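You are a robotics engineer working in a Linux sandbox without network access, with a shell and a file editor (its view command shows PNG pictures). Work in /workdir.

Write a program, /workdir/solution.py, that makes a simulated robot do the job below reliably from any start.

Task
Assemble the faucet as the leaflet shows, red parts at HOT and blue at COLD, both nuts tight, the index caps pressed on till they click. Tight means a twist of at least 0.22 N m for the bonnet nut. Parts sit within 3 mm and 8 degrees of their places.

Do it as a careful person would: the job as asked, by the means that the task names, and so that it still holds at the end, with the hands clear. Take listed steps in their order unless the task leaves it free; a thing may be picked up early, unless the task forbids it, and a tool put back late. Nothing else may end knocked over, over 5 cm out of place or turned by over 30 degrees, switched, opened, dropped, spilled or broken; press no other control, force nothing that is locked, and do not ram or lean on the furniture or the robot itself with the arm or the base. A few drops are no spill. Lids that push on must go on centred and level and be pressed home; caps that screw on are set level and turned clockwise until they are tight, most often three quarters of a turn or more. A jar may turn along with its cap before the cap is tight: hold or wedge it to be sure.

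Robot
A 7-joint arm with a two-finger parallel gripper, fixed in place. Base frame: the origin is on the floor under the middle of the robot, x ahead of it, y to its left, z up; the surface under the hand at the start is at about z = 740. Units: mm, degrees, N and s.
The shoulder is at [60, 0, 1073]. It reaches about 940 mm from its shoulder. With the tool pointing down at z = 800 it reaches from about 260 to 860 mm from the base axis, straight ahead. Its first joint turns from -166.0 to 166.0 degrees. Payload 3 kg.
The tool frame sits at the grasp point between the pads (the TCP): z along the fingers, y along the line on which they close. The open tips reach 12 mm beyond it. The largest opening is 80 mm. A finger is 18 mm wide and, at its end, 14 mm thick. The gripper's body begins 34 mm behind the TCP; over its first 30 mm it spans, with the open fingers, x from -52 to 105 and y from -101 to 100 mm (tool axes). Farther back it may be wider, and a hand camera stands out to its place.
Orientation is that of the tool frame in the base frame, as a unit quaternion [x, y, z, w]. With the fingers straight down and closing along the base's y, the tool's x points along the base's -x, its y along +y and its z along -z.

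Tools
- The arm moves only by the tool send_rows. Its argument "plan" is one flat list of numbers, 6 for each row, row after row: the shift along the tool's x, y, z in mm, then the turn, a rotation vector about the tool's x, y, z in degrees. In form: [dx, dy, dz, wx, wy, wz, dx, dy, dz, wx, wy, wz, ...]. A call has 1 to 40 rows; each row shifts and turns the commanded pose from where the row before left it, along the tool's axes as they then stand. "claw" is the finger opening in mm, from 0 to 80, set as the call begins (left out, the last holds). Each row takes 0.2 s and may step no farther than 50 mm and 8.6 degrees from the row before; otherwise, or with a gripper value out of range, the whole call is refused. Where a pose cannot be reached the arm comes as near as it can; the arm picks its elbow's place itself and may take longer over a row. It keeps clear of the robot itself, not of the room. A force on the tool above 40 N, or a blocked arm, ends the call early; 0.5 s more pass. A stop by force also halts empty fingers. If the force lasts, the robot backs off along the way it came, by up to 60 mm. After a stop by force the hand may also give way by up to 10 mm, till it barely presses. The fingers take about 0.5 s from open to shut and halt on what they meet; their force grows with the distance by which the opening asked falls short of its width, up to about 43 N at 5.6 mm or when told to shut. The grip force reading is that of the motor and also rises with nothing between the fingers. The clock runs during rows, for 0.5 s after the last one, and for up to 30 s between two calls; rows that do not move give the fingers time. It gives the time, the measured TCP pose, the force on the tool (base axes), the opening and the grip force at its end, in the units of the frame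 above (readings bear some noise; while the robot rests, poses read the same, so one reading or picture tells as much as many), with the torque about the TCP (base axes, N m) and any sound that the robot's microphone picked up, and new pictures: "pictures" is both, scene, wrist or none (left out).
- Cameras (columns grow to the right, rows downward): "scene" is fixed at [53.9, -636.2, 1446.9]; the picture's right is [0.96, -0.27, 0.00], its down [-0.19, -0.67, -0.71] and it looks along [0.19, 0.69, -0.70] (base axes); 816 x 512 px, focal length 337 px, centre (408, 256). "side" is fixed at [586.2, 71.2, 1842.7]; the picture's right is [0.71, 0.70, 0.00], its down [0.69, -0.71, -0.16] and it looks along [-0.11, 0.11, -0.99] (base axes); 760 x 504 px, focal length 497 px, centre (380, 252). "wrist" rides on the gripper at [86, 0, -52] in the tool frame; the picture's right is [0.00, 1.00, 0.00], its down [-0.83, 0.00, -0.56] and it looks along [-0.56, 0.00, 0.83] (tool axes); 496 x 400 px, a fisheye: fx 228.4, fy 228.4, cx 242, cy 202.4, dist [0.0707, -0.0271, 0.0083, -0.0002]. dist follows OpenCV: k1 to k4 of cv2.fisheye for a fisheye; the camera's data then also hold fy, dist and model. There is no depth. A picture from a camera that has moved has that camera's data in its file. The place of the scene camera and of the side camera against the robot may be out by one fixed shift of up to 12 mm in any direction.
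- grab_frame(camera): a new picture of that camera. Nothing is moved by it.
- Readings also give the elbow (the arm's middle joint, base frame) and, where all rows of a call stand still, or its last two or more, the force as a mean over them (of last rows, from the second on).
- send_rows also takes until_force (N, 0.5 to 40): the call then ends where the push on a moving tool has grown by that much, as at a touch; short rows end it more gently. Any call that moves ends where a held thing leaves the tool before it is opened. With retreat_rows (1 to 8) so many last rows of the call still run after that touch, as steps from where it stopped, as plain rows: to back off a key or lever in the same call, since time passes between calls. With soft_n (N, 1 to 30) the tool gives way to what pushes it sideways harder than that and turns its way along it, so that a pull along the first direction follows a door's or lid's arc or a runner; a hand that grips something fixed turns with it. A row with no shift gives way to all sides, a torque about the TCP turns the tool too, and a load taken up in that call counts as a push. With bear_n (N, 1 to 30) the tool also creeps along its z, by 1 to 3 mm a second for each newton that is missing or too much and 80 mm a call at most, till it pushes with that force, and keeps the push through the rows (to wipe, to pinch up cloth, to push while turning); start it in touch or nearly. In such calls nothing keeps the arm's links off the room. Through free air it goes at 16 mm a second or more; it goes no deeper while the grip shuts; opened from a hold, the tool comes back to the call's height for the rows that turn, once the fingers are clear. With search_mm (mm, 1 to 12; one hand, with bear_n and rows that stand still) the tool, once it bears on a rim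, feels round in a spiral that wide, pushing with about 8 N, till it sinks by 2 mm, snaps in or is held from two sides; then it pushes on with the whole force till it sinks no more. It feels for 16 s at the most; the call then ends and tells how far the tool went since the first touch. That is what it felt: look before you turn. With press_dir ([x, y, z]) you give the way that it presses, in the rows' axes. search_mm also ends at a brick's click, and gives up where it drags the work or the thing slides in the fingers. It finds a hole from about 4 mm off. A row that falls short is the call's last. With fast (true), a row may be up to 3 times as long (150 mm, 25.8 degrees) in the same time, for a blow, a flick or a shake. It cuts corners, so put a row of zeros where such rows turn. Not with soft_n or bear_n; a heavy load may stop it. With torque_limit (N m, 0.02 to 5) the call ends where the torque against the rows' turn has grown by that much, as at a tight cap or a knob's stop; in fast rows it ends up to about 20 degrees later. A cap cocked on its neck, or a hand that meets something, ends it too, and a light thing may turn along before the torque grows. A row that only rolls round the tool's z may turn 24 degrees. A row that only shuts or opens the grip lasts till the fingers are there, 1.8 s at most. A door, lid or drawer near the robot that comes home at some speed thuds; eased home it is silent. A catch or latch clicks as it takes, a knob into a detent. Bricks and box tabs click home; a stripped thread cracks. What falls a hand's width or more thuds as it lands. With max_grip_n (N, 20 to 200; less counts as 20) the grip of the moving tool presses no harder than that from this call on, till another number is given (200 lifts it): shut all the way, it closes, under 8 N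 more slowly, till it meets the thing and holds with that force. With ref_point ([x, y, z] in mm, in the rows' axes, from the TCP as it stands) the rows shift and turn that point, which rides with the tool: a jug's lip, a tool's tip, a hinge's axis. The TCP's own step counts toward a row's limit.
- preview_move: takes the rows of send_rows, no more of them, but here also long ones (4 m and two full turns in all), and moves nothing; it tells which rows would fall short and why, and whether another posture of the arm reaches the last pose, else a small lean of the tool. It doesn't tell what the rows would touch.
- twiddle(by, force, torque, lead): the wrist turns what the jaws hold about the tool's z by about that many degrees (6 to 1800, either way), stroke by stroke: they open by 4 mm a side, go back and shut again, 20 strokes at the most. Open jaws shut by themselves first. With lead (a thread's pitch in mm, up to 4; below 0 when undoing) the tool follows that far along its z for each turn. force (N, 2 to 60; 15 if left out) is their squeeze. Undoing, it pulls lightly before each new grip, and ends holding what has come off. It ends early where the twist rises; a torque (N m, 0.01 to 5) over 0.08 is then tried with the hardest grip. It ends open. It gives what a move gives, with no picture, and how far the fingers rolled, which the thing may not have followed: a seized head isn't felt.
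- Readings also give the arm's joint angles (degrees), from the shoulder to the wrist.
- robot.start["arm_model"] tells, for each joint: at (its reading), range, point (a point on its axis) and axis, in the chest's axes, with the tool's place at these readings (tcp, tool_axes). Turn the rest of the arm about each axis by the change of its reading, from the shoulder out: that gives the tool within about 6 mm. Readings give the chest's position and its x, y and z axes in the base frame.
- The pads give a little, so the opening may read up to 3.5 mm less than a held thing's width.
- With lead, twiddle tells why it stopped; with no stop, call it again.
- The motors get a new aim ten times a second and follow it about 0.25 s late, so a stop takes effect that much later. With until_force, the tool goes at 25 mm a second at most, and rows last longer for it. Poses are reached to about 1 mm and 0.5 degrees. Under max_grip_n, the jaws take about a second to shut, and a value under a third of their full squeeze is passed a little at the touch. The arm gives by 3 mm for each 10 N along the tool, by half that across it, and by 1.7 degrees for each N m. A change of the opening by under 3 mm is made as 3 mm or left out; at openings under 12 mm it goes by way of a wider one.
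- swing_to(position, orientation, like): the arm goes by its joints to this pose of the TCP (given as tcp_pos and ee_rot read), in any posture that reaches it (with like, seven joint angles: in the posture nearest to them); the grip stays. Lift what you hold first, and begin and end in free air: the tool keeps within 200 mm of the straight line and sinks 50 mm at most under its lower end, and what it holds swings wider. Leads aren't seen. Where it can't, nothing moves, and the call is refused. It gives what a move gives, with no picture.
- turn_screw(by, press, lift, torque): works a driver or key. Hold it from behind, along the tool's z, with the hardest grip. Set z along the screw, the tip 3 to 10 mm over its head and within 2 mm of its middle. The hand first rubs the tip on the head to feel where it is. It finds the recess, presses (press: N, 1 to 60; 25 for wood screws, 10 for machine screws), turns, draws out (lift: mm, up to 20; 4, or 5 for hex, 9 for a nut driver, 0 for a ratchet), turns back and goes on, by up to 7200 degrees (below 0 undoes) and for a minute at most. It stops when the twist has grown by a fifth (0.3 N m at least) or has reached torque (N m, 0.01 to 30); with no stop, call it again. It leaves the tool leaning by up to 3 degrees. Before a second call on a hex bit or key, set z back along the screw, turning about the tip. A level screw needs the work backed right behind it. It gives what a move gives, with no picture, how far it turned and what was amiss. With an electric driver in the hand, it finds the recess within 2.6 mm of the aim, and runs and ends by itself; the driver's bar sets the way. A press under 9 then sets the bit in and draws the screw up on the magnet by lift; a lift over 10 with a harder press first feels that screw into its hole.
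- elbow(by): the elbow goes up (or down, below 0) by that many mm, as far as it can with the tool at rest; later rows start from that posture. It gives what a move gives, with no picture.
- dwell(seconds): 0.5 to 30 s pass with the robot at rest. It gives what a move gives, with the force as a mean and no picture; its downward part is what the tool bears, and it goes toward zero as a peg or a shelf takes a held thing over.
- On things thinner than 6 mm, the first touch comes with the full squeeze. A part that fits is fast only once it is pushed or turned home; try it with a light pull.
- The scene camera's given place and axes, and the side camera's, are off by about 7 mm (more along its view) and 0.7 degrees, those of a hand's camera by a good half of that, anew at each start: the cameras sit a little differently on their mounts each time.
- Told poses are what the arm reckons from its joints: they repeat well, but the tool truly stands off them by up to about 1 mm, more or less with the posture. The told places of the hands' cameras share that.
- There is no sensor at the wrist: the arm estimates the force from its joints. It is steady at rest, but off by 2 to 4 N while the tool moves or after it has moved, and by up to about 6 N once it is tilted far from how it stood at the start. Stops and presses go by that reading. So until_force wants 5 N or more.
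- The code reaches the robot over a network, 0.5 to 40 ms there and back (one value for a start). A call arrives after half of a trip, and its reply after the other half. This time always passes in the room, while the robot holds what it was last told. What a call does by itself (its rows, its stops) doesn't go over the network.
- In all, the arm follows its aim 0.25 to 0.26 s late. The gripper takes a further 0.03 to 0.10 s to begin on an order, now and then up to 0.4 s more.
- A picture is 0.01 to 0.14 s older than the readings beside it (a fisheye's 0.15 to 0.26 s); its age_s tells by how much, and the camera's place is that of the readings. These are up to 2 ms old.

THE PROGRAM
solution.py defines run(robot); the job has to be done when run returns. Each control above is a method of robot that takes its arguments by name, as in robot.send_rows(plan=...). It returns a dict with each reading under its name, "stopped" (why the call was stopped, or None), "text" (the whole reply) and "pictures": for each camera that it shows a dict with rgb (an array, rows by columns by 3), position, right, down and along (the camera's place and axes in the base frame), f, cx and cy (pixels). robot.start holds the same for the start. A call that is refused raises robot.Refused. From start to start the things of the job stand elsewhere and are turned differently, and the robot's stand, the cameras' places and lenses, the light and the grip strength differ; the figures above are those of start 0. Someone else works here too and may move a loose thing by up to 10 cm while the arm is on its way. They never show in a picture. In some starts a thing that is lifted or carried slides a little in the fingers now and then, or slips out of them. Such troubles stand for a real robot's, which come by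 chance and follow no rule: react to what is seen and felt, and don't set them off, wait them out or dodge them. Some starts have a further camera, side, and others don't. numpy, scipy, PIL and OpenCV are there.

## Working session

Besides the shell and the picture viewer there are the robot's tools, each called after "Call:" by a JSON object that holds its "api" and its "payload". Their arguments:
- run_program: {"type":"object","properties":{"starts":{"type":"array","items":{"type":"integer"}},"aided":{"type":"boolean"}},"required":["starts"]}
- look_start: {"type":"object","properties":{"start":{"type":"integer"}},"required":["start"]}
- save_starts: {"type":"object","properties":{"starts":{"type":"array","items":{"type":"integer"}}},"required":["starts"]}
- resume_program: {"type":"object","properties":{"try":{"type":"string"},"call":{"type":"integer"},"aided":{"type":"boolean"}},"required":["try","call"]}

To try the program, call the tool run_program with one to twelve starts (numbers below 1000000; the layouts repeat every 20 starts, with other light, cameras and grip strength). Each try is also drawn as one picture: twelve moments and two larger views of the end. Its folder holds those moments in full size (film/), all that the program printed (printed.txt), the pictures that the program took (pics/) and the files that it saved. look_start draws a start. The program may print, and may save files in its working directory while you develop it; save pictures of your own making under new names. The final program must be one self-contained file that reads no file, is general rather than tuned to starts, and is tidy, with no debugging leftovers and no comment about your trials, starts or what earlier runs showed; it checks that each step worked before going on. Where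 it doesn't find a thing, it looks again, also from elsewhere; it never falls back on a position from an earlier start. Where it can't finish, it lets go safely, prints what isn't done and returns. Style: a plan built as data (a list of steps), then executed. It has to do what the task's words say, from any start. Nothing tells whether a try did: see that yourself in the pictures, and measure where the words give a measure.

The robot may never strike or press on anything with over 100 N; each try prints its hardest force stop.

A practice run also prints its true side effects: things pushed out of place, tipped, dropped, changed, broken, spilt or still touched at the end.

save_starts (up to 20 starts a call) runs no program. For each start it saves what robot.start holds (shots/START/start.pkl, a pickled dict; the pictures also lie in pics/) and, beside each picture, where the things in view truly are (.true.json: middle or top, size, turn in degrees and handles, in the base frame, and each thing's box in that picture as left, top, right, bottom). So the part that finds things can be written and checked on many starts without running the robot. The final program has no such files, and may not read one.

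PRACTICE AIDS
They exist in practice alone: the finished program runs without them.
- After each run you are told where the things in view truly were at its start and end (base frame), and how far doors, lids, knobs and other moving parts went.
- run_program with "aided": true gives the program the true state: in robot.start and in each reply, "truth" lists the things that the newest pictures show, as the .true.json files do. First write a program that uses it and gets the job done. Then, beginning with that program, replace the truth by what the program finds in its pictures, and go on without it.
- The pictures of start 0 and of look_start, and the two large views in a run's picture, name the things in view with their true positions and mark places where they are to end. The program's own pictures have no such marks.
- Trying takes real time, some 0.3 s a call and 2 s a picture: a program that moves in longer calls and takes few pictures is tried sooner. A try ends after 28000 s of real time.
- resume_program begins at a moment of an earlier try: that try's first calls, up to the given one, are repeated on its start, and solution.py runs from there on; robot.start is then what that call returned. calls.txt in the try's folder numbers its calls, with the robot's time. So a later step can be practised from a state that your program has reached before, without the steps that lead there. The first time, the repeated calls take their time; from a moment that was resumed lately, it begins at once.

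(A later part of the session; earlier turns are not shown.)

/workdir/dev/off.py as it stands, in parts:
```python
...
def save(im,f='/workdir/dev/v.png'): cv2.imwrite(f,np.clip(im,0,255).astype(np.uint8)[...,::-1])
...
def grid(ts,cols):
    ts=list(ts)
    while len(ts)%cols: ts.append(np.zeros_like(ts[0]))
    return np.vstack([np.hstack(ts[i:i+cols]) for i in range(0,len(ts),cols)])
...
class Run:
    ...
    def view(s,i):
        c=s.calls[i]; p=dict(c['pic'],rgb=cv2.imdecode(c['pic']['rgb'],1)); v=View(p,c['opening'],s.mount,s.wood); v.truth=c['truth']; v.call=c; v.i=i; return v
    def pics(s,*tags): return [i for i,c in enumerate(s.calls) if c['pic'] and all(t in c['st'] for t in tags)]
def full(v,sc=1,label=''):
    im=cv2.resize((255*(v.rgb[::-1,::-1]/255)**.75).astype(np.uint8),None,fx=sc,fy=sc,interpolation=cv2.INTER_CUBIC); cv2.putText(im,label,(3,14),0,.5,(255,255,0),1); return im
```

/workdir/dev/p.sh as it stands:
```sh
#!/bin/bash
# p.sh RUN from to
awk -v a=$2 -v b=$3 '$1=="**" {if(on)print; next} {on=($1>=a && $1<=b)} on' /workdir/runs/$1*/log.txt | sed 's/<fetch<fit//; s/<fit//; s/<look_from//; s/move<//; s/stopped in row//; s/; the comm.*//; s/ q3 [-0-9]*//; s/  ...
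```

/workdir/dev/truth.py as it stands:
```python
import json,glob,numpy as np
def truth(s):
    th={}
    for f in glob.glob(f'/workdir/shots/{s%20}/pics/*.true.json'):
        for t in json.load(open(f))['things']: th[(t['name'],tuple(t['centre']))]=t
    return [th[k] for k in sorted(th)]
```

```bash
cd /workdir/dev; ./p.sh 026_start109 0 20 120; cat > t30.py <<'E'
from off import *
r=Run('026_start109'); idx=[i for i in r.pics('map_table') if i<20]; print(idx, r.mount)
save(grid([full(r.view(i),1,str(i)) for i in idx],4))
E
python t30.py
```

```text
0 0.0 __init__<__init__<init2 [ 420.6 38.3 1080.3] tw -6 ln 0 o 80.0/0 F [0. 0. 0.] Tz 0.00 
1 0.8 find_faucet<map_table [ 420.6 38.3 1080.3] tw -6 ln 0 o 80.0/0 F [0. 0. 0.] Tz 0.01 
2 2.7 travel<find_faucet<map_table [ 482.7 153.9 1099.9] tw -0 ln 0 o 80.0/0 F [-0.6 -0.5 0.8] Tz 0.05 
3 3.4 look<find_faucet<map_table [ 482.7 153.8 1099.9] tw -0 ln 0 o 80.0/0 F [-0.5 -0.4 0.9] Tz 0.05 
4 5.7 travel<find_faucet<map_table [ 340.9 466.4 1028.2] tw -14 ln 0 o 80.0/0 F [ 0.4 -0.6 -0.5] Tz -0.01 
5 7.2 look<find_faucet<map_table [ 341.6 466.8 1028.3] tw -14 ln 0 o 80.0/0 F [ 0.1 -0.6 0. ] Tz 0.00 
6 9.4 travel<map_table [ 211.1 754.9 1027.7] tw -79 ln 0 o 80.0/0 F [ 1. -0.2 -0.6] Tz -0.10 
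7 10.1 look<map_table [ 210.6 755.1 1028. ] tw -79 ln 0 o 80.0/0 F [ 0.4 0.4 -1.7] Tz -0.08 
8 13.1 travel<map_table [ 235.7 284.8 1026.5] tw -59 ln 0 o 80.0/0 F [ 0.3 0.2 -0.5] Tz -0.06 
9 13.8 look<map_table [ 235.8 285.3 1026.7] tw -59 ln 0 o 80.0/0 F [ 0.3 -0.2 -0.5] Tz -0.06 
10 15.8 travel<map_table [236.7 585.9 947.8] tw -73 ln 0 o 80.0/0 F [ 0.1 -1.3 -0.3] Tz -0.02 
11 16.5 look<map_table [236.7 585.5 947.7] tw -73 ln 0 o 80.0/0 F [ 0.4 -0.8 -0.8] Tz -0.05 
12 18.1 travel<map_table [400.4 669.8 880.8] tw -40 ln 0 o 80.0/0 F [-1.1 -0.5 -0.7] Tz 0.04 
13 18.9 look<map_table [399.6 670.4 880.6] tw -40 ln 0 o 80.0/0 F [ 0.7 -0.4 -1.9] Tz -0.06 
14 20.6 travel<map_table [351.6 615.1 880.8] tw 4 ln 0 o 80.0/0 F [ 0.2 1.3 -0.7] Tz -0.16 
15 21.3 look<map_table [351.9 614.8 880.8] tw 4 ln 0 o 80.0/0 F [ 0.3 0.6 -1.1] Tz -0.08 
16 25.3 travel<map_table [241.5 603.2 881. ] tw 130 ln 0 o 80.0/0 F [ 1.5 0.1 -0.5] Tz -0.11 
17 26.1 look<map_table [241.7 603.2 881. ] tw 129 ln 0 o 80.0/0 F [ 1.4 0.1 -0.6] Tz -0.08 
18 27.8 travel<map_table [289.7 453.6 879.7] tw 186 ln 0 o 80.0/0 F [ 0.4 0.8 -0.4] Tz -0.01 
19 28.5 look<map_table [289.8 454. 879.7] tw 186 ln 0 o 80.0/0 F [-0.1 0.8 -0.6] Tz -0.01 
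** map: a valve neck does not show
20 30.6 find_faucet<map_table [ 290.3 453.6 1060.4] tw 186 ln 0 o 80.0/0 F [ 0. 1.2 -1.7] Tz -0.09 
[3, 5, 7, 9, 11, 13, 15, 17, 19] [-4.06 -1.81 -5.33  0.27 -0.16  0.08]
```

View /workdir/dev/v.png

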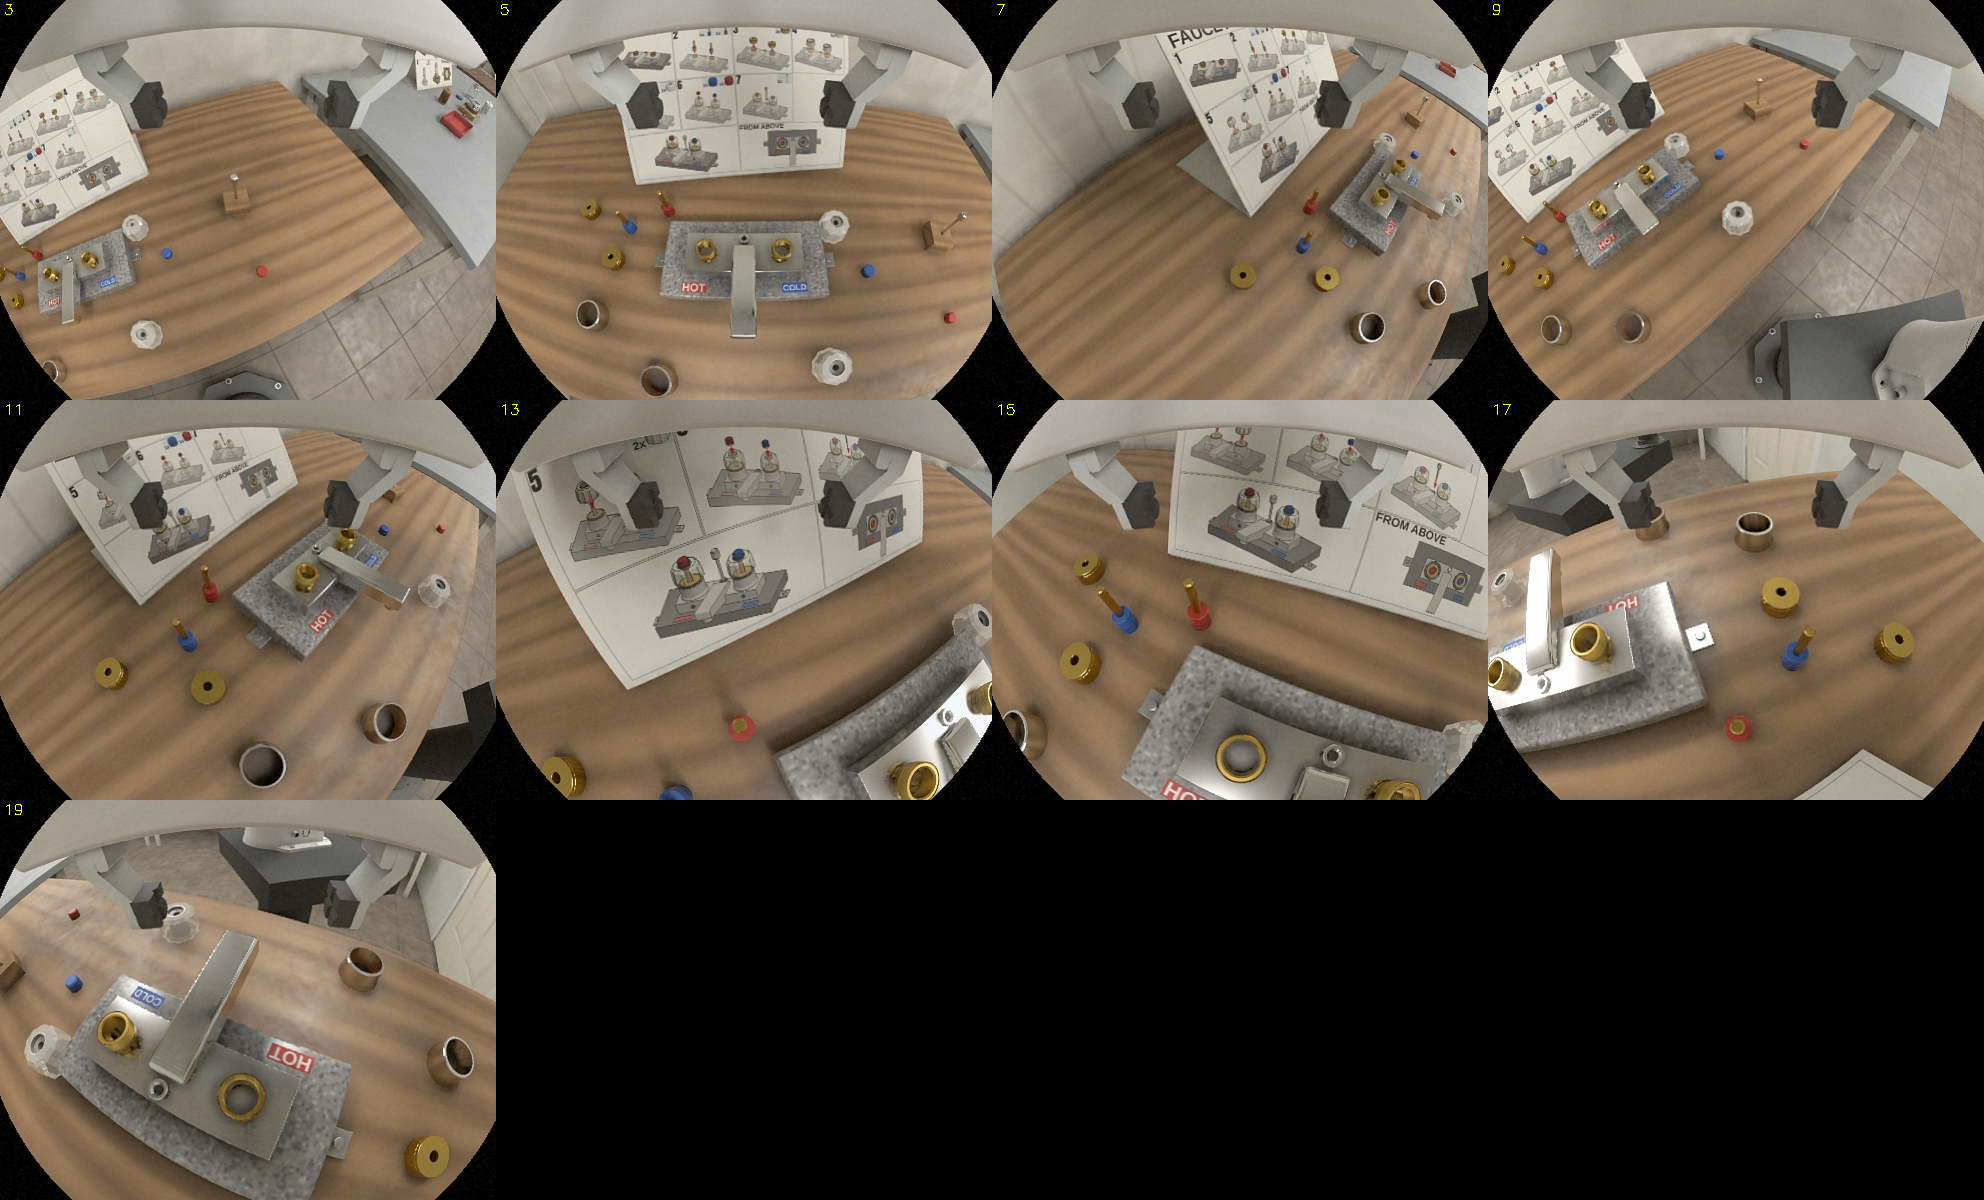

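```bash
cd /workdir/dev; ls; wc -l src/*.py
```

```text
ba.py
build.py
crop.py
e.py
e1.py
e10.py
e2.py
e3.py
e4.py
e5.py
e6.py
e7.py
e8.py
e9.py
fake.py
fallen.py
fix10.npy
fix10b.npy
fix10c.npy
inject.py
lib.py
log.py
logq.py
m0.png
m1.png
meas.py
meas2.py
mont.py
off.py
p.sh
src
src_v1
sub.py
t1.py
t10.py
t11.py
t12.py
t13.py
t14.py
t15.py
t16.py
t17.py
t18.py
t19.py
t2.py
t20.py
t21.py
t22.py
t23.py
t24.py
t25.py
t26.py
t27.py
t28.py
t29.py
t3.py
t30.py
t4.py
t5.py
t6.py
t7.py
t8.py
t9.py
tab.py
truth.py
v.png
v2.png
vis.py
x1.py
x2.py
x3.py
x4.py
x5.py
  125 src/a_head.py
  129 src/b_view.py
  223 src/c_shapes.py
   97 src/d_faucet.py
   59 src/e_scene.py
  137 src/f_arm.py
  216 src/g_bench.py
  148 src/h_work.py
  164 src/i_job.py
 1298 total
```

```bash
cd /workdir/dev; cat src/a_head.py src/b_view.py src/c_shapes.py
```

```text
"""Assemble a two-handle faucet from the loose parts on the table, as its leaflet shows.

The wrist camera finds the faucet, calibrates its own mount on the granite slab and maps
the table. PLAN then lists the parts in the leaflet's order. Each one is measured from
close by, gripped, watched in the hand, fitted by feel and checked in its place.
Units: mm, degrees, N and N m, in the robot's base frame.
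"""
from dataclasses import dataclass, field
from functools import lru_cache
from itertools import chain, combinations, product

import cv2
import numpy as np
from scipy.optimize import least_squares
from scipy.spatial import cKDTree
from scipy.spatial.transform import Rotation

TABLE = 740.0
SHOULDER = np.array([60.0, 0.0, 1073.0])
UP = np.array([0.0, 0.0, 1.0])

# The faucet's own frame has x towards the leaflet, and y along the two valve necks.
SLAB_TOP, SLAB_HALF = TABLE + 25, (60.0, 120.0)
DECK_TOP, DECK_HALF = TABLE + 47, (28.0, 83.0)
NECK_TOP, NECK_Y = TABLE + 59.5, 51.0
STEM_TOP = DECK_TOP + 64
LABEL_X, LABEL_Y = -46.0, 70.5
ROD_HOLE_X = 19.3
FRONT_LIMIT = -215.0  # parts are kept behind this x, well clear of the table's edge


class Failed(Exception):
    """A step could not be done."""


def turn(axis, degrees):
    return Rotation.from_euler(axis, degrees, degrees=True).as_matrix()


def wrap(degrees):
    return (degrees + 180.0) % 360.0 - 180.0


def bearing(vector):
    return float(np.degrees(np.arctan2(vector[1], vector[0])))


def heading(yaw):
    return turn("z", yaw)[:, 0]


def at_height(point, z):
    return np.array([point[0], point[1], z], float)


def unit(vector):
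    return vector / (np.linalg.norm(vector, axis=-1, keepdims=True) + 1e-9)


def ramp(value, low, high):
    """0 at `low`, 1 at `high`, and level beyond them."""
    return np.clip((value - low) / (high - low), 0.0, 1.0)


def best_of(rated):
    """The item with the highest rating among (rating, item) pairs, or None."""
    return max(rated, key=lambda pair: pair[0], default=(0, None))[1]


def first(items):
    """The first item that isn't None, or None."""
    return next(filter(None, items), None)


def circle(radius, z=0.0, count=24):
    angle = (np.arange(count) + 0.5) * 2 * np.pi / count
    return np.stack([radius * np.cos(angle), radius * np.sin(angle), np.full(count, float(z))], 1)


@dataclass
class Pose:
    p: np.ndarray
    R: np.ndarray = field(default_factory=lambda: np.eye(3))

    def __matmul__(self, other):
        return Pose(self.p + self.R @ other.p, self.R @ other.R)

    def inverse(self):
        return Pose(-self.R.T @ self.p, self.R.T)

    def out(self, points):
        """Points of this frame, in the frame around it."""
        return np.asarray(points, float) @ self.R.T + self.p

    def into(self, points):
        return (np.asarray(points, float) - self.p) @ self.R

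    def moved(self, motion):
        """After a shift and a turn (a rotation vector), both in its own axes."""
        return self @ Pose(motion[:3], Rotation.from_rotvec(motion[3:], degrees=True).as_matrix())

    def motion_to(self, other):
        step = self.inverse() @ other
        return np.r_[step.p, Rotation.from_matrix(step.R).as_rotvec(degrees=True)]

    def shifted(self, shift):
        return Pose(self.p + shift, self.R)

    def at_z(self, z):
        return Pose(at_height(self.p, z), self.R)

    @property
    def tilt(self):
        return float(np.degrees(np.arccos(np.clip(self.R[2, 2], -1, 1))))


def hand_axes(yaw, lean=0.0):
    """Fingers down, the camera looking along `yaw`; a lean swings the camera's side up."""
    return turn("z", yaw) @ turn("y", lean) @ np.diag([-1.0, 1.0, -1.0])


def hand_yaw(axes):
    return bearing([axes[1, 1], -axes[0, 1]])


# ---------------------------------------------------------------- pictures

CAMERA_AT = np.array([86.0, 0.0, -52.0])
CAMERA_AXES = Rotation.from_matrix([[0, -0.827, -0.562], [1, 0, 0], [0, -0.562, 0.827]]).as_matrix()


class View:
    """A wrist picture with the pose from which it was taken."""

    def __init__(self, picture, opening, mount, wood=None):
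        self.focal = np.array([picture["f"], picture.get("fy", picture["f"])])
        self.centre = np.array([picture["cx"], picture["cy"]])
        self.dist = np.array(picture["dist"], float)
        axes = np.array([picture["right"], picture["down"], picture["along"]]).T
        self.told = Pose(np.array(picture["position"], float), Rotation.from_matrix(axes).as_matrix())
        self.tool = self.told @ Pose(CAMERA_AT, CAMERA_AXES).inverse()
        self.set_mount(mount)
        self.rgb = np.asarray(picture["rgb"])[..., :3].astype(np.float32)
        log = np.log(cv2.GaussianBlur(self.rgb, (0, 0), 0.9) + 8)
        tint = log[..., [0, 2]] - log[..., [1]]
        self.clear = self.clear_of_hand(opening)
        if wood is None:
            warm = (tint[..., 0] - tint[..., 1] > 0.4) & (self.clear > 0)
            wood = np.median(tint[warm], 0) if warm.sum() > 2000 else np.array([0.3, -0.37])
        self.wood = wood
        self.colour = np.dstack([tint - wood, log.mean(2)]).astype(np.float32)
        self.shades = shades_of(self.colour, self.clear)
        down, right = np.gradient(self.colour, axis=(0, 1))
        self.edges = np.dstack([(a * b).sum(2) for a, b in ((right, right), (right, down), (down, down))])

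    def set_mount(self, mount):
        """Correct the told camera pose by a shift and a turn in the camera's axes."""
        self.camera = self.told.moved(mount)

    def stretch(self, angle):
        return 1 + angle ** 2 * np.polyval(self.dist[::-1], angle ** 2)

    def project(self, points):
        q = self.camera.into(points)
        radius = np.hypot(q[..., 0], q[..., 1]) + 1e-9
        angle = np.minimum(np.arctan2(radius, q[..., 2]), 1.7)
        return self.centre + self.focal * q[..., :2] * (angle * self.stretch(angle) / radius)[..., None]

    def ray(self, pixels):
        d = (np.asarray(pixels, float) - self.centre) / self.focal
        radius = np.hypot(d[..., 0], d[..., 1]) + 1e-9
        angle = radius
        for _ in range(8):
            angle = radius / self.stretch(angle)
        return np.concatenate([d * (np.sin(angle) / radius)[..., None], np.cos(angle)[..., None]], -1) @ self.camera.R.T

    def on_plane(self, pixels, z):
        ray = self.ray(pixels)
        return self.camera.p + ray * ((z - self.camera.p[2]) / np.minimum(ray[..., 2], -1e-3))[..., None]

    def clear_of_hand(self, opening):
        """1 where the picture shows the room, 0 at the hand and outside the lens's circle."""
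        mask = np.zeros(self.rgb.shape[:2], np.uint8)
        cv2.circle(mask, tuple(int(c) for c in self.centre), int(1.13 * self.focal[0]), 1, -1)
        edge = self.project(self.tool.out([[30, y, -32] for y in range(-100, 101, 10)]))
        body = np.vstack([edge, [[2000, edge[-1, 1]], [2000, 2000], [-2000, 2000], [-2000, edge[0, 1]]]])
        cv2.fillPoly(mask, [body.astype(np.int32)], 0)
        for side in (-1, 1):
            corners = [[x, side * (opening / 2 + y), z] for x in (-10, 10) for y, z in
                       ((0, 12), (14, 12), (0, -36), (27, -22), (27, -36))]
            hull = cv2.convexHull(self.project(self.tool.out(corners)).astype(np.int32))
            cv2.fillConvexPoly(mask, hull, 0)
        return mask.astype(np.float32)

    @staticmethod
    def sample(image, pixels):
        """The image at an array of pixels of any shape."""
        flat = np.asarray(pixels, np.float32).reshape(-1, 2)
        grid = np.resize(flat, (len(flat) // 1024 + 1, 1024, 2))
        values = cv2.remap(image, grid, None, cv2.INTER_LINEAR)
        return values.reshape(-1, *image.shape[2:])[:len(flat)].reshape(pixels.shape[:-1] + image.shape[2:])

    def shows(self, points):
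        return self.sample(self.clear, self.project(points)) > 0.5


def shades_of(colour, clear):
    """How much each pixel looks like each material, from 0 to 1."""
    red, blue, light = np.moveaxis(colour, 2, 0)
    wood = ramp(np.hypot(red, blue), 0.28, 0.14)
    weight = wood * clear + 1e-4
    wood_light = cv2.GaussianBlur(light * weight, (0, 0), 30) / cv2.GaussianBlur(weight, (0, 0), 30)
    return {"red": ramp(red, 0.15, 0.4) * ramp(blue, -0.15, 0.05),
            "blue": ramp(blue - red, 0.9, 1.3),
            "brass": ramp(-blue - 0.5 * red, 0.18, 0.4),
            "grey": ramp(blue - red, 0.22, 0.4) * ramp(blue - red, 1.0, 0.8),
            "dark": ramp(wood_light - light, 0.15, 0.45),
            "wood": wood}


def blend(views, points, material):
    """How much each point looks like the material, over the views that show it."""
    total, count = 0.0, 1e-3
    for view in views:
        pixels = view.project(points)
        clear = view.sample(view.clear, pixels)
        total, count = total + clear * view.sample(view.shades[material], pixels), count + clear
    return total / count


def plane_grid(frame, half, step):
    """Points on a frame's xy plane; rows run along its x, columns along its y."""
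    x, y = np.meshgrid(*(np.arange(-h, h + step / 2, step) for h in half), indexing="ij")
    return frame.out(np.stack([x, y, np.zeros_like(x)], -1))


def peaks(score, spacing, least):
    """The local maxima of a score map, best first."""
    score = score.astype(np.float32)
    top = (score >= cv2.dilate(score, np.ones((spacing, spacing), np.uint8))) & (score > least)
    found = []
    for cell in sorted(map(tuple, np.argwhere(top)), key=lambda c: -score[c]):
        if all(max(abs(cell[0] - c[0]), abs(cell[1] - c[1])) > spacing // 2 for c in found):
            found.append(cell)
    return found


def summit(score):
    """Where a score map is highest, to a fraction of a cell; None if that is on its border."""
    i, j = np.unravel_index(np.argmax(score), score.shape)
    if not (0 < i < score.shape[0] - 1 and 0 < j < score.shape[1] - 1):
        return None
    lines = score[i - 1:i + 2, j], score[i, j - 1:j + 2]
    return np.array([i, j]) + [(a - c) / (2 * (a - 2 * b + c) - 1e-9) for a, b, c in lines]
# ---------------------------------------------------------------- round things and their outlines

@dataclass(frozen=True)
class Kind:
    """A round thing, with its origin at the middle of its foot and z along its axis."""
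    name: str
    profile: tuple  # (radius, height), from the foot up
    rims: tuple = ()  # further circles that may show, as (radius, height)
    shade: str = ""  # the material that shows however it rests
    marks: tuple = ()  # (material, radius, height) of circles that show that material while it stands
    hub: float = 0.0  # the height of the middle of its bulk
    grip: float = 0.0  # the TCP's height over the foot when it is held upright
    bore: float = 0.0  # the radius of the hollow that goes right through it
    wall: float = 0.0  # the opening at which the fingers hold it by its wall, if they can
    contrast: float = 0.1  # the least score of its outline where it shows well
    rest: float = 0.0  # the height of its foot over the table while it waits
    slope: float = 0.0  # of its axis when it lies on its side

    @property
    def height(self):
        return self.profile[-1][1]

    @property
    def radius(self):
        return max(radius for radius, _ in self.profile)

    @property
    def width(self):
        """Its width between the pads."""
        return 2 * float(self.radius_at(self.grip - np.arange(11)).max())

    def radius_at(self, heights):
        radii, levels = np.transpose(self.profile)
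        return np.interp(heights, levels, radii, left=0, right=0)

    @lru_cache(maxsize=None)
    def surface(self):
        """Points on its mantle, no more than some 6 mm apart."""
        heights = np.r_[np.arange(0, self.height, 6), [z for _, z in self.profile]]
        return np.vstack([circle(r, z, int(r) + 4) for r, z in zip(self.radius_at(heights), heights)])

    def outline(self, eye):
        """Points on the edges that show from `eye`, and the edges' directions there."""
        points = [circle(radius, z, int(3 * radius) + 8) for radius, z in self.profile + self.rims]
        directions = [unit(np.cross(UP, ring)) for ring in points]
        away = np.hypot(*eye[:2])
        for (low, high), side in product(zip(self.profile, self.profile[1:]), (-1, 1)):
            count = int((high[1] - low[1]) / 2 * away / np.linalg.norm(eye))
            if away > 2 * low[0] and count > 1:
                limb = turn("z", bearing(eye) + side * np.degrees(np.arccos(low[0] / away)))
                points.append(np.linspace(limb @ [low[0], 0, low[1]], limb @ [high[0], 0, high[1]], count + 2)[1:-1])
                directions.append(np.tile(unit(points[-1][1] - points[-1][0]), (count, 1)))
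        points, directions = np.vstack(points), np.vstack(directions)
        sight = points[:, None] + unit(eye - points)[:, None] * np.arange(1, 90, 1.0)[:, None]
        radial = np.hypot(sight[..., 0], sight[..., 1])
        shown = ~((radial < self.radius_at(sight[..., 2]) - 0.2) & (radial > self.bore + 0.2)).any(1)
        return points[shown], directions[shown]

    def tipping(self, degrees):
        """The motions that tip it about its hub, round its x and its y."""
        shift = np.radians(degrees) * self.hub
        return np.array([[0, shift, 0, degrees, 0, 0], [-shift, 0, 0, 0, degrees, 0]])


def cartridge(colour):
    return Kind(f"{colour} cartridge", ((9.5, 0), (9.5, 22), (4, 22.1), (4, 64)), shade=colour,
                marks=((colour, 7, 11), ("brass", 1.5, 56)), hub=11, grip=50)


def cap(colour):
    return Kind(f"{colour} cap", ((9.4, 0), (9.4, 13), (7.9, 15)), rims=((4.4, 0),), shade=colour,
                marks=((colour, 5, 9), (colour, 2, 14)), hub=7.5, grip=18.5)


RED_CARTRIDGE, BLUE_CARTRIDGE, RED_CAP, BLUE_CAP = cartridge("red"), cartridge("blue"), cap("red"), cap("blue")
NUT = Kind("bonnet nut", ((18.1, 0), (18.1, 20)), rims=((4.8, 20), (13.5, 0)), shade="brass",
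           marks=(("brass", 13, 12),), hub=10, grip=23.5)
COLLAR = Kind("collar", ((24.5, 0), (22.5, 26)), rims=((20, 26), (19.5, 0)), shade="grey",
              marks=(("dark", 10, 22),), hub=13, grip=30, bore=20, wall=6)
KNOB = Kind("knob", ((22.5, 0), (25.2, 11), (25.2, 21), (21.3, 31), (17, 34)), rims=((10.2, 34), (3.5, 0)),
            shade="grey", marks=(("grey", 18, 20),), hub=17, grip=22, contrast=0.055)
ROD = Kind("lift rod", ((2, 0), (2, 76), (6.9, 76.1), (6.9, 89), (4.9, 91)), shade="grey",
           marks=(("grey", 3, 90), ("wood", 14, 90)), hub=84, grip=84, rest=5, slope=3.7)
ROD_BLOCK = Kind("rod block", ((36, 0), (36, 30), (18, 30.1)))
NECK = Kind("valve neck", ((13.6, 0), (13.6, NECK_TOP - DECK_TOP)), rims=((10.2, NECK_TOP - DECK_TOP),))
SEARCH_ORDER = (RED_CARTRIDGE, BLUE_CARTRIDGE, NUT, KNOB, RED_CAP, BLUE_CAP, COLLAR, ROD)  # the most distinct first


@dataclass(eq=False)
class Thing:
    kind: Kind
    pose: Pose

    @property
    def hub(self):
        return self.pose.out([0, 0, self.kind.hub])

    @property
    def upright(self):
        return self.pose.tilt < 20

    @property
    def lying(self):
        return 20 <= self.pose.tilt < 160

    def points(self):
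        return self.pose.out(self.kind.surface())

    def gap(self, points):
        """How far the points stay from the cylinder round it; below 0 where one is inside."""
        x, y, z = self.pose.into(points).T
        return np.maximum(np.hypot(x, y) - self.kind.radius, np.abs(z - self.kind.height / 2) - self.kind.height / 2).min()


def edge_strengths(view, kind, pose, motions):
    """For each motion of the pose and each point of the outline, how well an edge in the picture follows it."""
    points, directions = kind.outline(pose.into(view.camera.p))
    pixels = view.project(pose.out(points))
    shown = view.sample(view.clear, pixels) > 0.99
    if shown.sum() < 10:
        return np.zeros((len(motions), 1))
    a, b = unit(view.project(pose.out(points + 0.1 * directions)) - pixels)[shown].T
    turns = Rotation.from_rotvec(motions[:, 3:], degrees=True).as_matrix()
    moved = points[shown] @ turns.transpose(0, 2, 1) + motions[:, None, :3]
    xx, xy, yy = np.moveaxis(view.sample(view.edges, view.project(pose.out(moved))), -1, 0)
    along = a * a * xx + 2 * a * b * xy + b * b * yy
    return np.abs(xx + yy - along) ** 0.25 - np.abs(along) ** 0.25


def align(views, kind, pose, freedoms):
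    """The pose whose outline fits the views best, and that fit's score.

    Each row of `freedoms` is a motion that the pose may make, at most, in either direction.
    """
    for scale, count in ((1.0, 25 if len(freedoms) < 3 else 15), (0.15, 9), (0.04, 7)):
        motions = np.array(list(product(np.linspace(-scale, scale, count), repeat=len(freedoms)))) @ freedoms
        scores = np.mean([edge_strengths(view, kind, pose, motions).mean(1) for view in views], 0)
        pose = pose.moved(motions[np.argmax(scores)])
    return pose, scores.max()


def sideways(reach):
    return np.eye(6)[:2] * reach


def slid(view, kind, hold):
    """The held thing's new pose in the tool frame, where it has clearly slid or swung between the pads; or None."""
    pivot = np.array([0, 0, kind.grip - 6])
    slides = np.array(list(product(np.arange(-2, 28.1, 1), np.arange(-32, 32.1, 2))))
    motions = np.array([[*(pivot - turn("y", swing) @ (pivot + drop * UP)), 0, swing, 0] for drop, swing in slides])
    scores = edge_strengths(view, kind, view.tool @ hold, motions).mean(1)
    if scores[(np.abs(slides) <= (2, 4)).all(1)].max() < 0.7 * scores.max():
        return hold.moved(motions[np.argmax(scores)])
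    return None


def shows_at(view, kind, pose):
    """Whether both the outline and the material of such a thing show at this pose."""
    pose, outline = align([view], kind, pose, sideways(5))
    return outline > kind.contrast and blend([view], pose.out(kind.surface()), kind.shade).mean() > 0.2


def evidence(views, thing):
    """How much of the pictures' edges the thing explains; an edge that fails to show counts against it."""
    return sum((edge_strengths(view, thing.kind, thing.pose, np.zeros((1, 6))) - 0.05).sum() for view in views)


def resting_poses(kind, spot):
    """The ways to rest with the hub over a spot, upright first: each a pose and the motions it is unsure by."""
    yield Pose(spot + kind.rest * UP), sideways(12)
    if kind.height < 2 * kind.radius:
        yield Pose(spot + kind.height * UP, turn("x", 180)), sideways(12)
    for yaw in range(0, 360, 30):
        axes = turn("z", yaw) @ turn("y", 90 - kind.slope)
        yield Pose(spot + kind.radius * UP - kind.hub * axes[:, 2], axes), np.vstack([np.eye(6)[1:3] * 12, kind.tipping(15)[0]])


def identify(views, kind, spot):
    """The thing of this kind that rests near the spot, whichever way up, or None."""
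    rated = []
    for pose, freedoms in resting_poses(kind, spot):
        pose, outline = align(views, kind, pose, freedoms)
        thing = Thing(kind, pose)
        if outline > 0.07 and blend(views, thing.points(), kind.shade).mean() > 0.08:
            rated.append((evidence(views, thing) * (1.15 if thing.upright else 1.0), thing))
    return best_of(rated)


def ring_mean(views, grid, material, radius, z):
    """How much a ring round each cell of the grid, lifted by z, shows the material."""
    step = np.linalg.norm((grid[0, 1] - grid[0, 0])[:2])
    size = int(radius / step) + 1
    x, y = np.mgrid[-size:size + 1, -size:size + 1] * step
    ring = ramp(np.abs(np.hypot(x, y) - radius), step, 0)
    return cv2.filter2D(blend(views, grid + z * UP, material), -1, ring / ring.sum())


def on_wood(views, grid, kind):
    """How much the table's wood surrounds a thing of this kind at each cell of the grid."""
    return ramp(ring_mean(views, grid, "wood", kind.radius + 14, 0), 0.15, 0.5)


def find_standing(views, grid, free, wanted):
    """The wanted kinds that stand on the `free` cells of a table grid."""
    found = []
    for kind in sorted(set(wanted), key=SEARCH_ORDER.index):
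        likely = np.min([ring_mean(views, grid, material, radius, kind.rest + z) for material, radius, z in kind.marks], 0)
        likely = cv2.GaussianBlur(likely * on_wood(views, grid, kind), (0, 0), 1) * free
        candidates = []
        for cell in peaks(likely, 9, 0.2)[:12]:
            pose = Pose(grid[cell] + kind.rest * UP)
            near = [view for view in views if view.shows(pose.p + kind.height / 2 * UP)
                    and np.linalg.norm((view.camera.p - pose.p)[:2]) < 430]
            if near:
                pose, outline = align(near, kind, pose, sideways(10))
                marks = min(blend(near, pose.out(circle(radius, z)), material).mean() for material, radius, z in kind.marks)
                if outline > 0.06 and marks > 0.3:
                    candidates.append((outline * marks, Thing(kind, pose)))
        for _, thing in sorted(candidates, key=lambda candidate: -candidate[0]):
            if sum(other.kind is kind for other in found) < wanted.count(kind) and all(
                    np.linalg.norm((thing.hub - other.hub)[:2]) > kind.radius + other.kind.radius - 5 for other in found):
                found.append(thing)
    return found
```

```bash
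cd /workdir/dev; cat src/d_faucet.py src/e_scene.py
```

```text
# ---------------------------------------------------------------- the faucet

def spot_faucet(view):
    """The faucet's frame and its HOT side (+1 or -1 along y) as one picture shows them, or None."""
    grid = plane_grid(Pose(at_height(view.camera.p, NECK_TOP - 6)), (800, 800), 4)
    brass = cv2.GaussianBlur(view.sample(view.shades["brass"] * view.clear, view.project(grid)), (0, 0), 2.0)
    spots = [at_height(grid[cell], SLAB_TOP) for cell in peaks(brass, 9, 0.25)[:16]]
    local = plane_grid(Pose(np.zeros(3)), (84, 150), 6).reshape(-1, 3)
    margin = np.max(np.abs(local[:, :2]) - SLAB_HALF, 1)
    label = plane_grid(Pose(np.array([LABEL_X, LABEL_Y, 0])), (8, 16), 2).reshape(-1, 3)
    zones = ((view.shades["grey"], margin < -4, 0.7), (view.shades["wood"], margin > 14, 0.4))
    warmth = view.colour[..., 0] - view.colour[..., 1]
    best, best_score = None, 1.2
    for left in spots:
        for right in spots:
            if abs(np.linalg.norm(left - right) - 2 * NECK_Y) > 14:
                continue
            frame = Pose((left + right) / 2, turn("z", bearing(left - right) - 90))
            if frame.R[:, 0] @ (frame.p - SHOULDER) < 0:
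                continue
            pixels = view.project(frame.out(local))
            seen = view.sample(view.clear, pixels) > 0.5
            if any(seen[zone].mean() < share for _, zone, share in zones):
                continue
            labels = view.project(frame.out([label, label * [1, -1, 1]]))
            contrast = np.subtract(*view.sample(warmth, labels).mean(1))
            score = abs(contrast) + sum(view.sample(shade, pixels[zone & seen]).mean() for shade, zone, _ in zones)
            if abs(contrast) > 0.25 and view.sample(view.clear, labels).mean() > 0.9 and score > best_score:
                best, best_score = (frame, int(np.sign(contrast))), score
    return best


def calibrate(views, frame):
    """The correction of the camera's mount that makes all views agree on the slab's speckles."""
    spots = [(x, y) for x in (-45, 45) for y in range(-100, 101, 25)] + [(x, y) for x in (-15, 15) for y in (-103, 103)]
    half, mount = 12, np.zeros(6)
    for reach in (22, 4):
        window = plane_grid(Pose(np.zeros(3)), (half + reach,) * 2, 1.0)
        pairs = []
        for spot in spots:
            tiles = {}
            for view in views:
                pixels = view.project(frame.out(window + [*spot, 0]))
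                if view.sample(view.clear, pixels[reach:-reach, reach:-reach]).min() > 0.5:
                    tile = view.sample(view.rgb[..., 1].copy(), pixels)
                    tiles[view] = cv2.GaussianBlur(tile, (0, 0), 0.9) - cv2.GaussianBlur(tile, (0, 0), 4)
            for one, other in combinations(tiles, 2):
                match = cv2.matchTemplate(tiles[other], tiles[one][reach:-reach, reach:-reach], cv2.TM_CCOEFF_NORMED)
                shift = summit(match) if match.max() > 0.6 else None
                if shift is not None:
                    ends = frame.out([[*spot, 0], [*(spot + shift - reach), 0]])
                    pairs.append([views.index(one), *one.project(ends[0]), views.index(other), *other.project(ends[1])])
        if len(pairs) < 20:
            raise Failed("the slab shows too little to calibrate the camera on")
        sightings = np.reshape(pairs, (-1, 3))

        def mismatch(guess):
            points = np.zeros((len(sightings), 3))
            for index, view in enumerate(views):
                view.set_mount(guess)
                own = sightings[:, 0] == index
                points[own] = view.on_plane(sightings[own, 1:], SLAB_TOP)
            return np.r_[(points[::2] - points[1::2])[:, :2].ravel(), guess[:3] * 0.02, guess[3:] * 0.2]

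        for scale in (3.0, 0.3):
            mount = least_squares(mismatch, mount, loss="cauchy", f_scale=scale).x
        mismatch(mount)
    return mount


def measure_necks(frame, views):
    """The faucet's frame from its two necks; `views` holds, for each side, views from above that neck."""
    necks = {}
    for side in (1, -1):
        guess = Pose(at_height(frame.out([0, side * NECK_Y, 0]), DECK_TOP))
        pose, score = align(views[side], NECK, guess, sideways(18))
        if score < 0.12:
            raise Failed("a valve neck does not show")
        necks[side] = pose.p
    if abs(np.linalg.norm(necks[1] - necks[-1]) - 2 * NECK_Y) > 3:
        raise Failed("the valve necks are not as far apart as they should be")
    return Pose(at_height((necks[1] + necks[-1]) / 2, SLAB_TOP), turn("z", bearing(necks[1] - necks[-1]) - 90))


def spot_leaflet(views, frame):
    """The middle of the leaflet's front edge, with x towards its back, or None."""
    paper = np.zeros((13, 93), bool)
    paper[6:, 4:-4] = True
    kernel = np.where(paper, 1 / paper.sum(), -1 / (~paper).sum())
    best, best_score = None, 0.3
    for yaw in range(-30, 31, 2):
        axes = frame.R @ turn("z", yaw)
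        grid = plane_grid(Pose(at_height(frame.out([200, 0, 0]), TABLE), axes), (160, 450), 5)
        score = cv2.filter2D(blend(views, grid, "grey"), -1, kernel, borderType=cv2.BORDER_REPLICATE)
        if score.max() > best_score:
            best, best_score = Pose(grid[np.unravel_index(np.argmax(score), score.shape)], axes), score.max()
    return best
# ---------------------------------------------------------------- room for the hand

def sheet(corner, along, across, spacing):
    """Points that cover a parallelogram."""
    a, b = (np.linspace(0, 1, int(np.linalg.norm(side) / spacing) + 2) for side in (along, across))
    return (np.array(corner) + a[:, None, None] * along + b[:, None] * across).reshape(-1, 3)


def faucet_points(frame):
    """Points on the slab, the deck, the spout with its aerator, and the necks."""
    faces = [sheet([-x, -y, z], [2 * x, 0, 0], [0, 2 * y, 0], 8)
             for (x, y), z in ((SLAB_HALF, SLAB_TOP), (DECK_HALF, DECK_TOP), ((12, 140), TABLE + 8))]
    faces += [sheet([9, -14, NECK_TOP - depth], [-122, 0, 19.5], [0, 28, 0], 7) for depth in (4, 14, 24)]
    faces.append(circle(10, DECK_TOP - 4) - [100, 0, 0])
    faces += [circle(14, NECK_TOP) + [0, y, 0] for y in (-NECK_Y, NECK_Y)]
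    return frame.at_z(0).out(np.vstack(faces))


def leaflet_points(edge):
    """Points on the leaflet's sloping face and the sides of its stand, with a margin."""
    faces = [sheet([-10, -218, 0], [193, 0, 265], [0, 436, 0], 14)]
    faces += [sheet([-10 + run, y, 0], [0, 0, run * 265 / 193], [14, 0, 0], 14) for run in range(20, 200, 28) for y in (-218, 218)]
    return edge.out(np.vstack(faces))


def hand_boxes(opening):
    """Centres and half sizes, in the tool frame, of boxes round the fingers, the gripper, the camera and the flange."""
    fingers = [[[-9, side * opening / 2, z], [9, side * (opening / 2 + thickness), z + 23]]
               for side in (-1, 1) for z, thickness in ((-11, 14), (-34, 18))]
    corners = np.array(fingers + [[[-18, -98, -70], [18, 98, -34]], [[-32, -101, -100], [32, 101, -70]],
                                  [[-54, -22, -100], [0, 22, -43]], [[0, -20, -100], [105, 20, -68]],
                                  [[62, -20, -100], [105, 20, -45]], [[-55, -90, -260], [55, 90, -100]]])
    return corners.mean(1), np.ptp(corners, axis=1) / 2


def wrist_centre(pose):
    """The wrist lies 207 mm behind the TCP and 88 mm aside, towards the shoulder."""
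    flange = pose.out([0, 0, -207])
    inward = SHOULDER - flange
    return flange + 88 * unit(inward - (inward @ pose.R[:, 2]) * pose.R[:, 2])


def headroom(pose, opening):
    """The height of the hand's or the wrist's lowest point over the table."""
    centres, halves = hand_boxes(opening)
    return min(*(pose.out(centres)[:, 2] - halves @ np.abs(pose.R[2])), wrist_centre(pose)[2] - 80) - TABLE


def clearance(points, pose, opening):
    """The least gap between the points and the hand or the wrist; the table must not be grazed at all."""
    if headroom(pose, opening) < 2:
        return -np.inf
    wrist = wrist_centre(pose)
    across = unit(np.cross(pose.R[:, 2], SHOULDER - wrist))
    balls = wrist - 65 * across, wrist + 65 * across, wrist + 110 * unit(SHOULDER + 80 * UP - wrist)
    gap = min(np.linalg.norm(points - ball, axis=1).min() for ball in balls) - 65
    (centres, halves), local = hand_boxes(opening), pose.into(points)
    beyond = np.abs(local[np.abs(local[:, :2]).max(1) < 140, None] - centres) - halves
    return np.min(np.linalg.norm(np.maximum(beyond, 0), axis=2) + np.minimum(beyond.max(2), 0), initial=gap)
```

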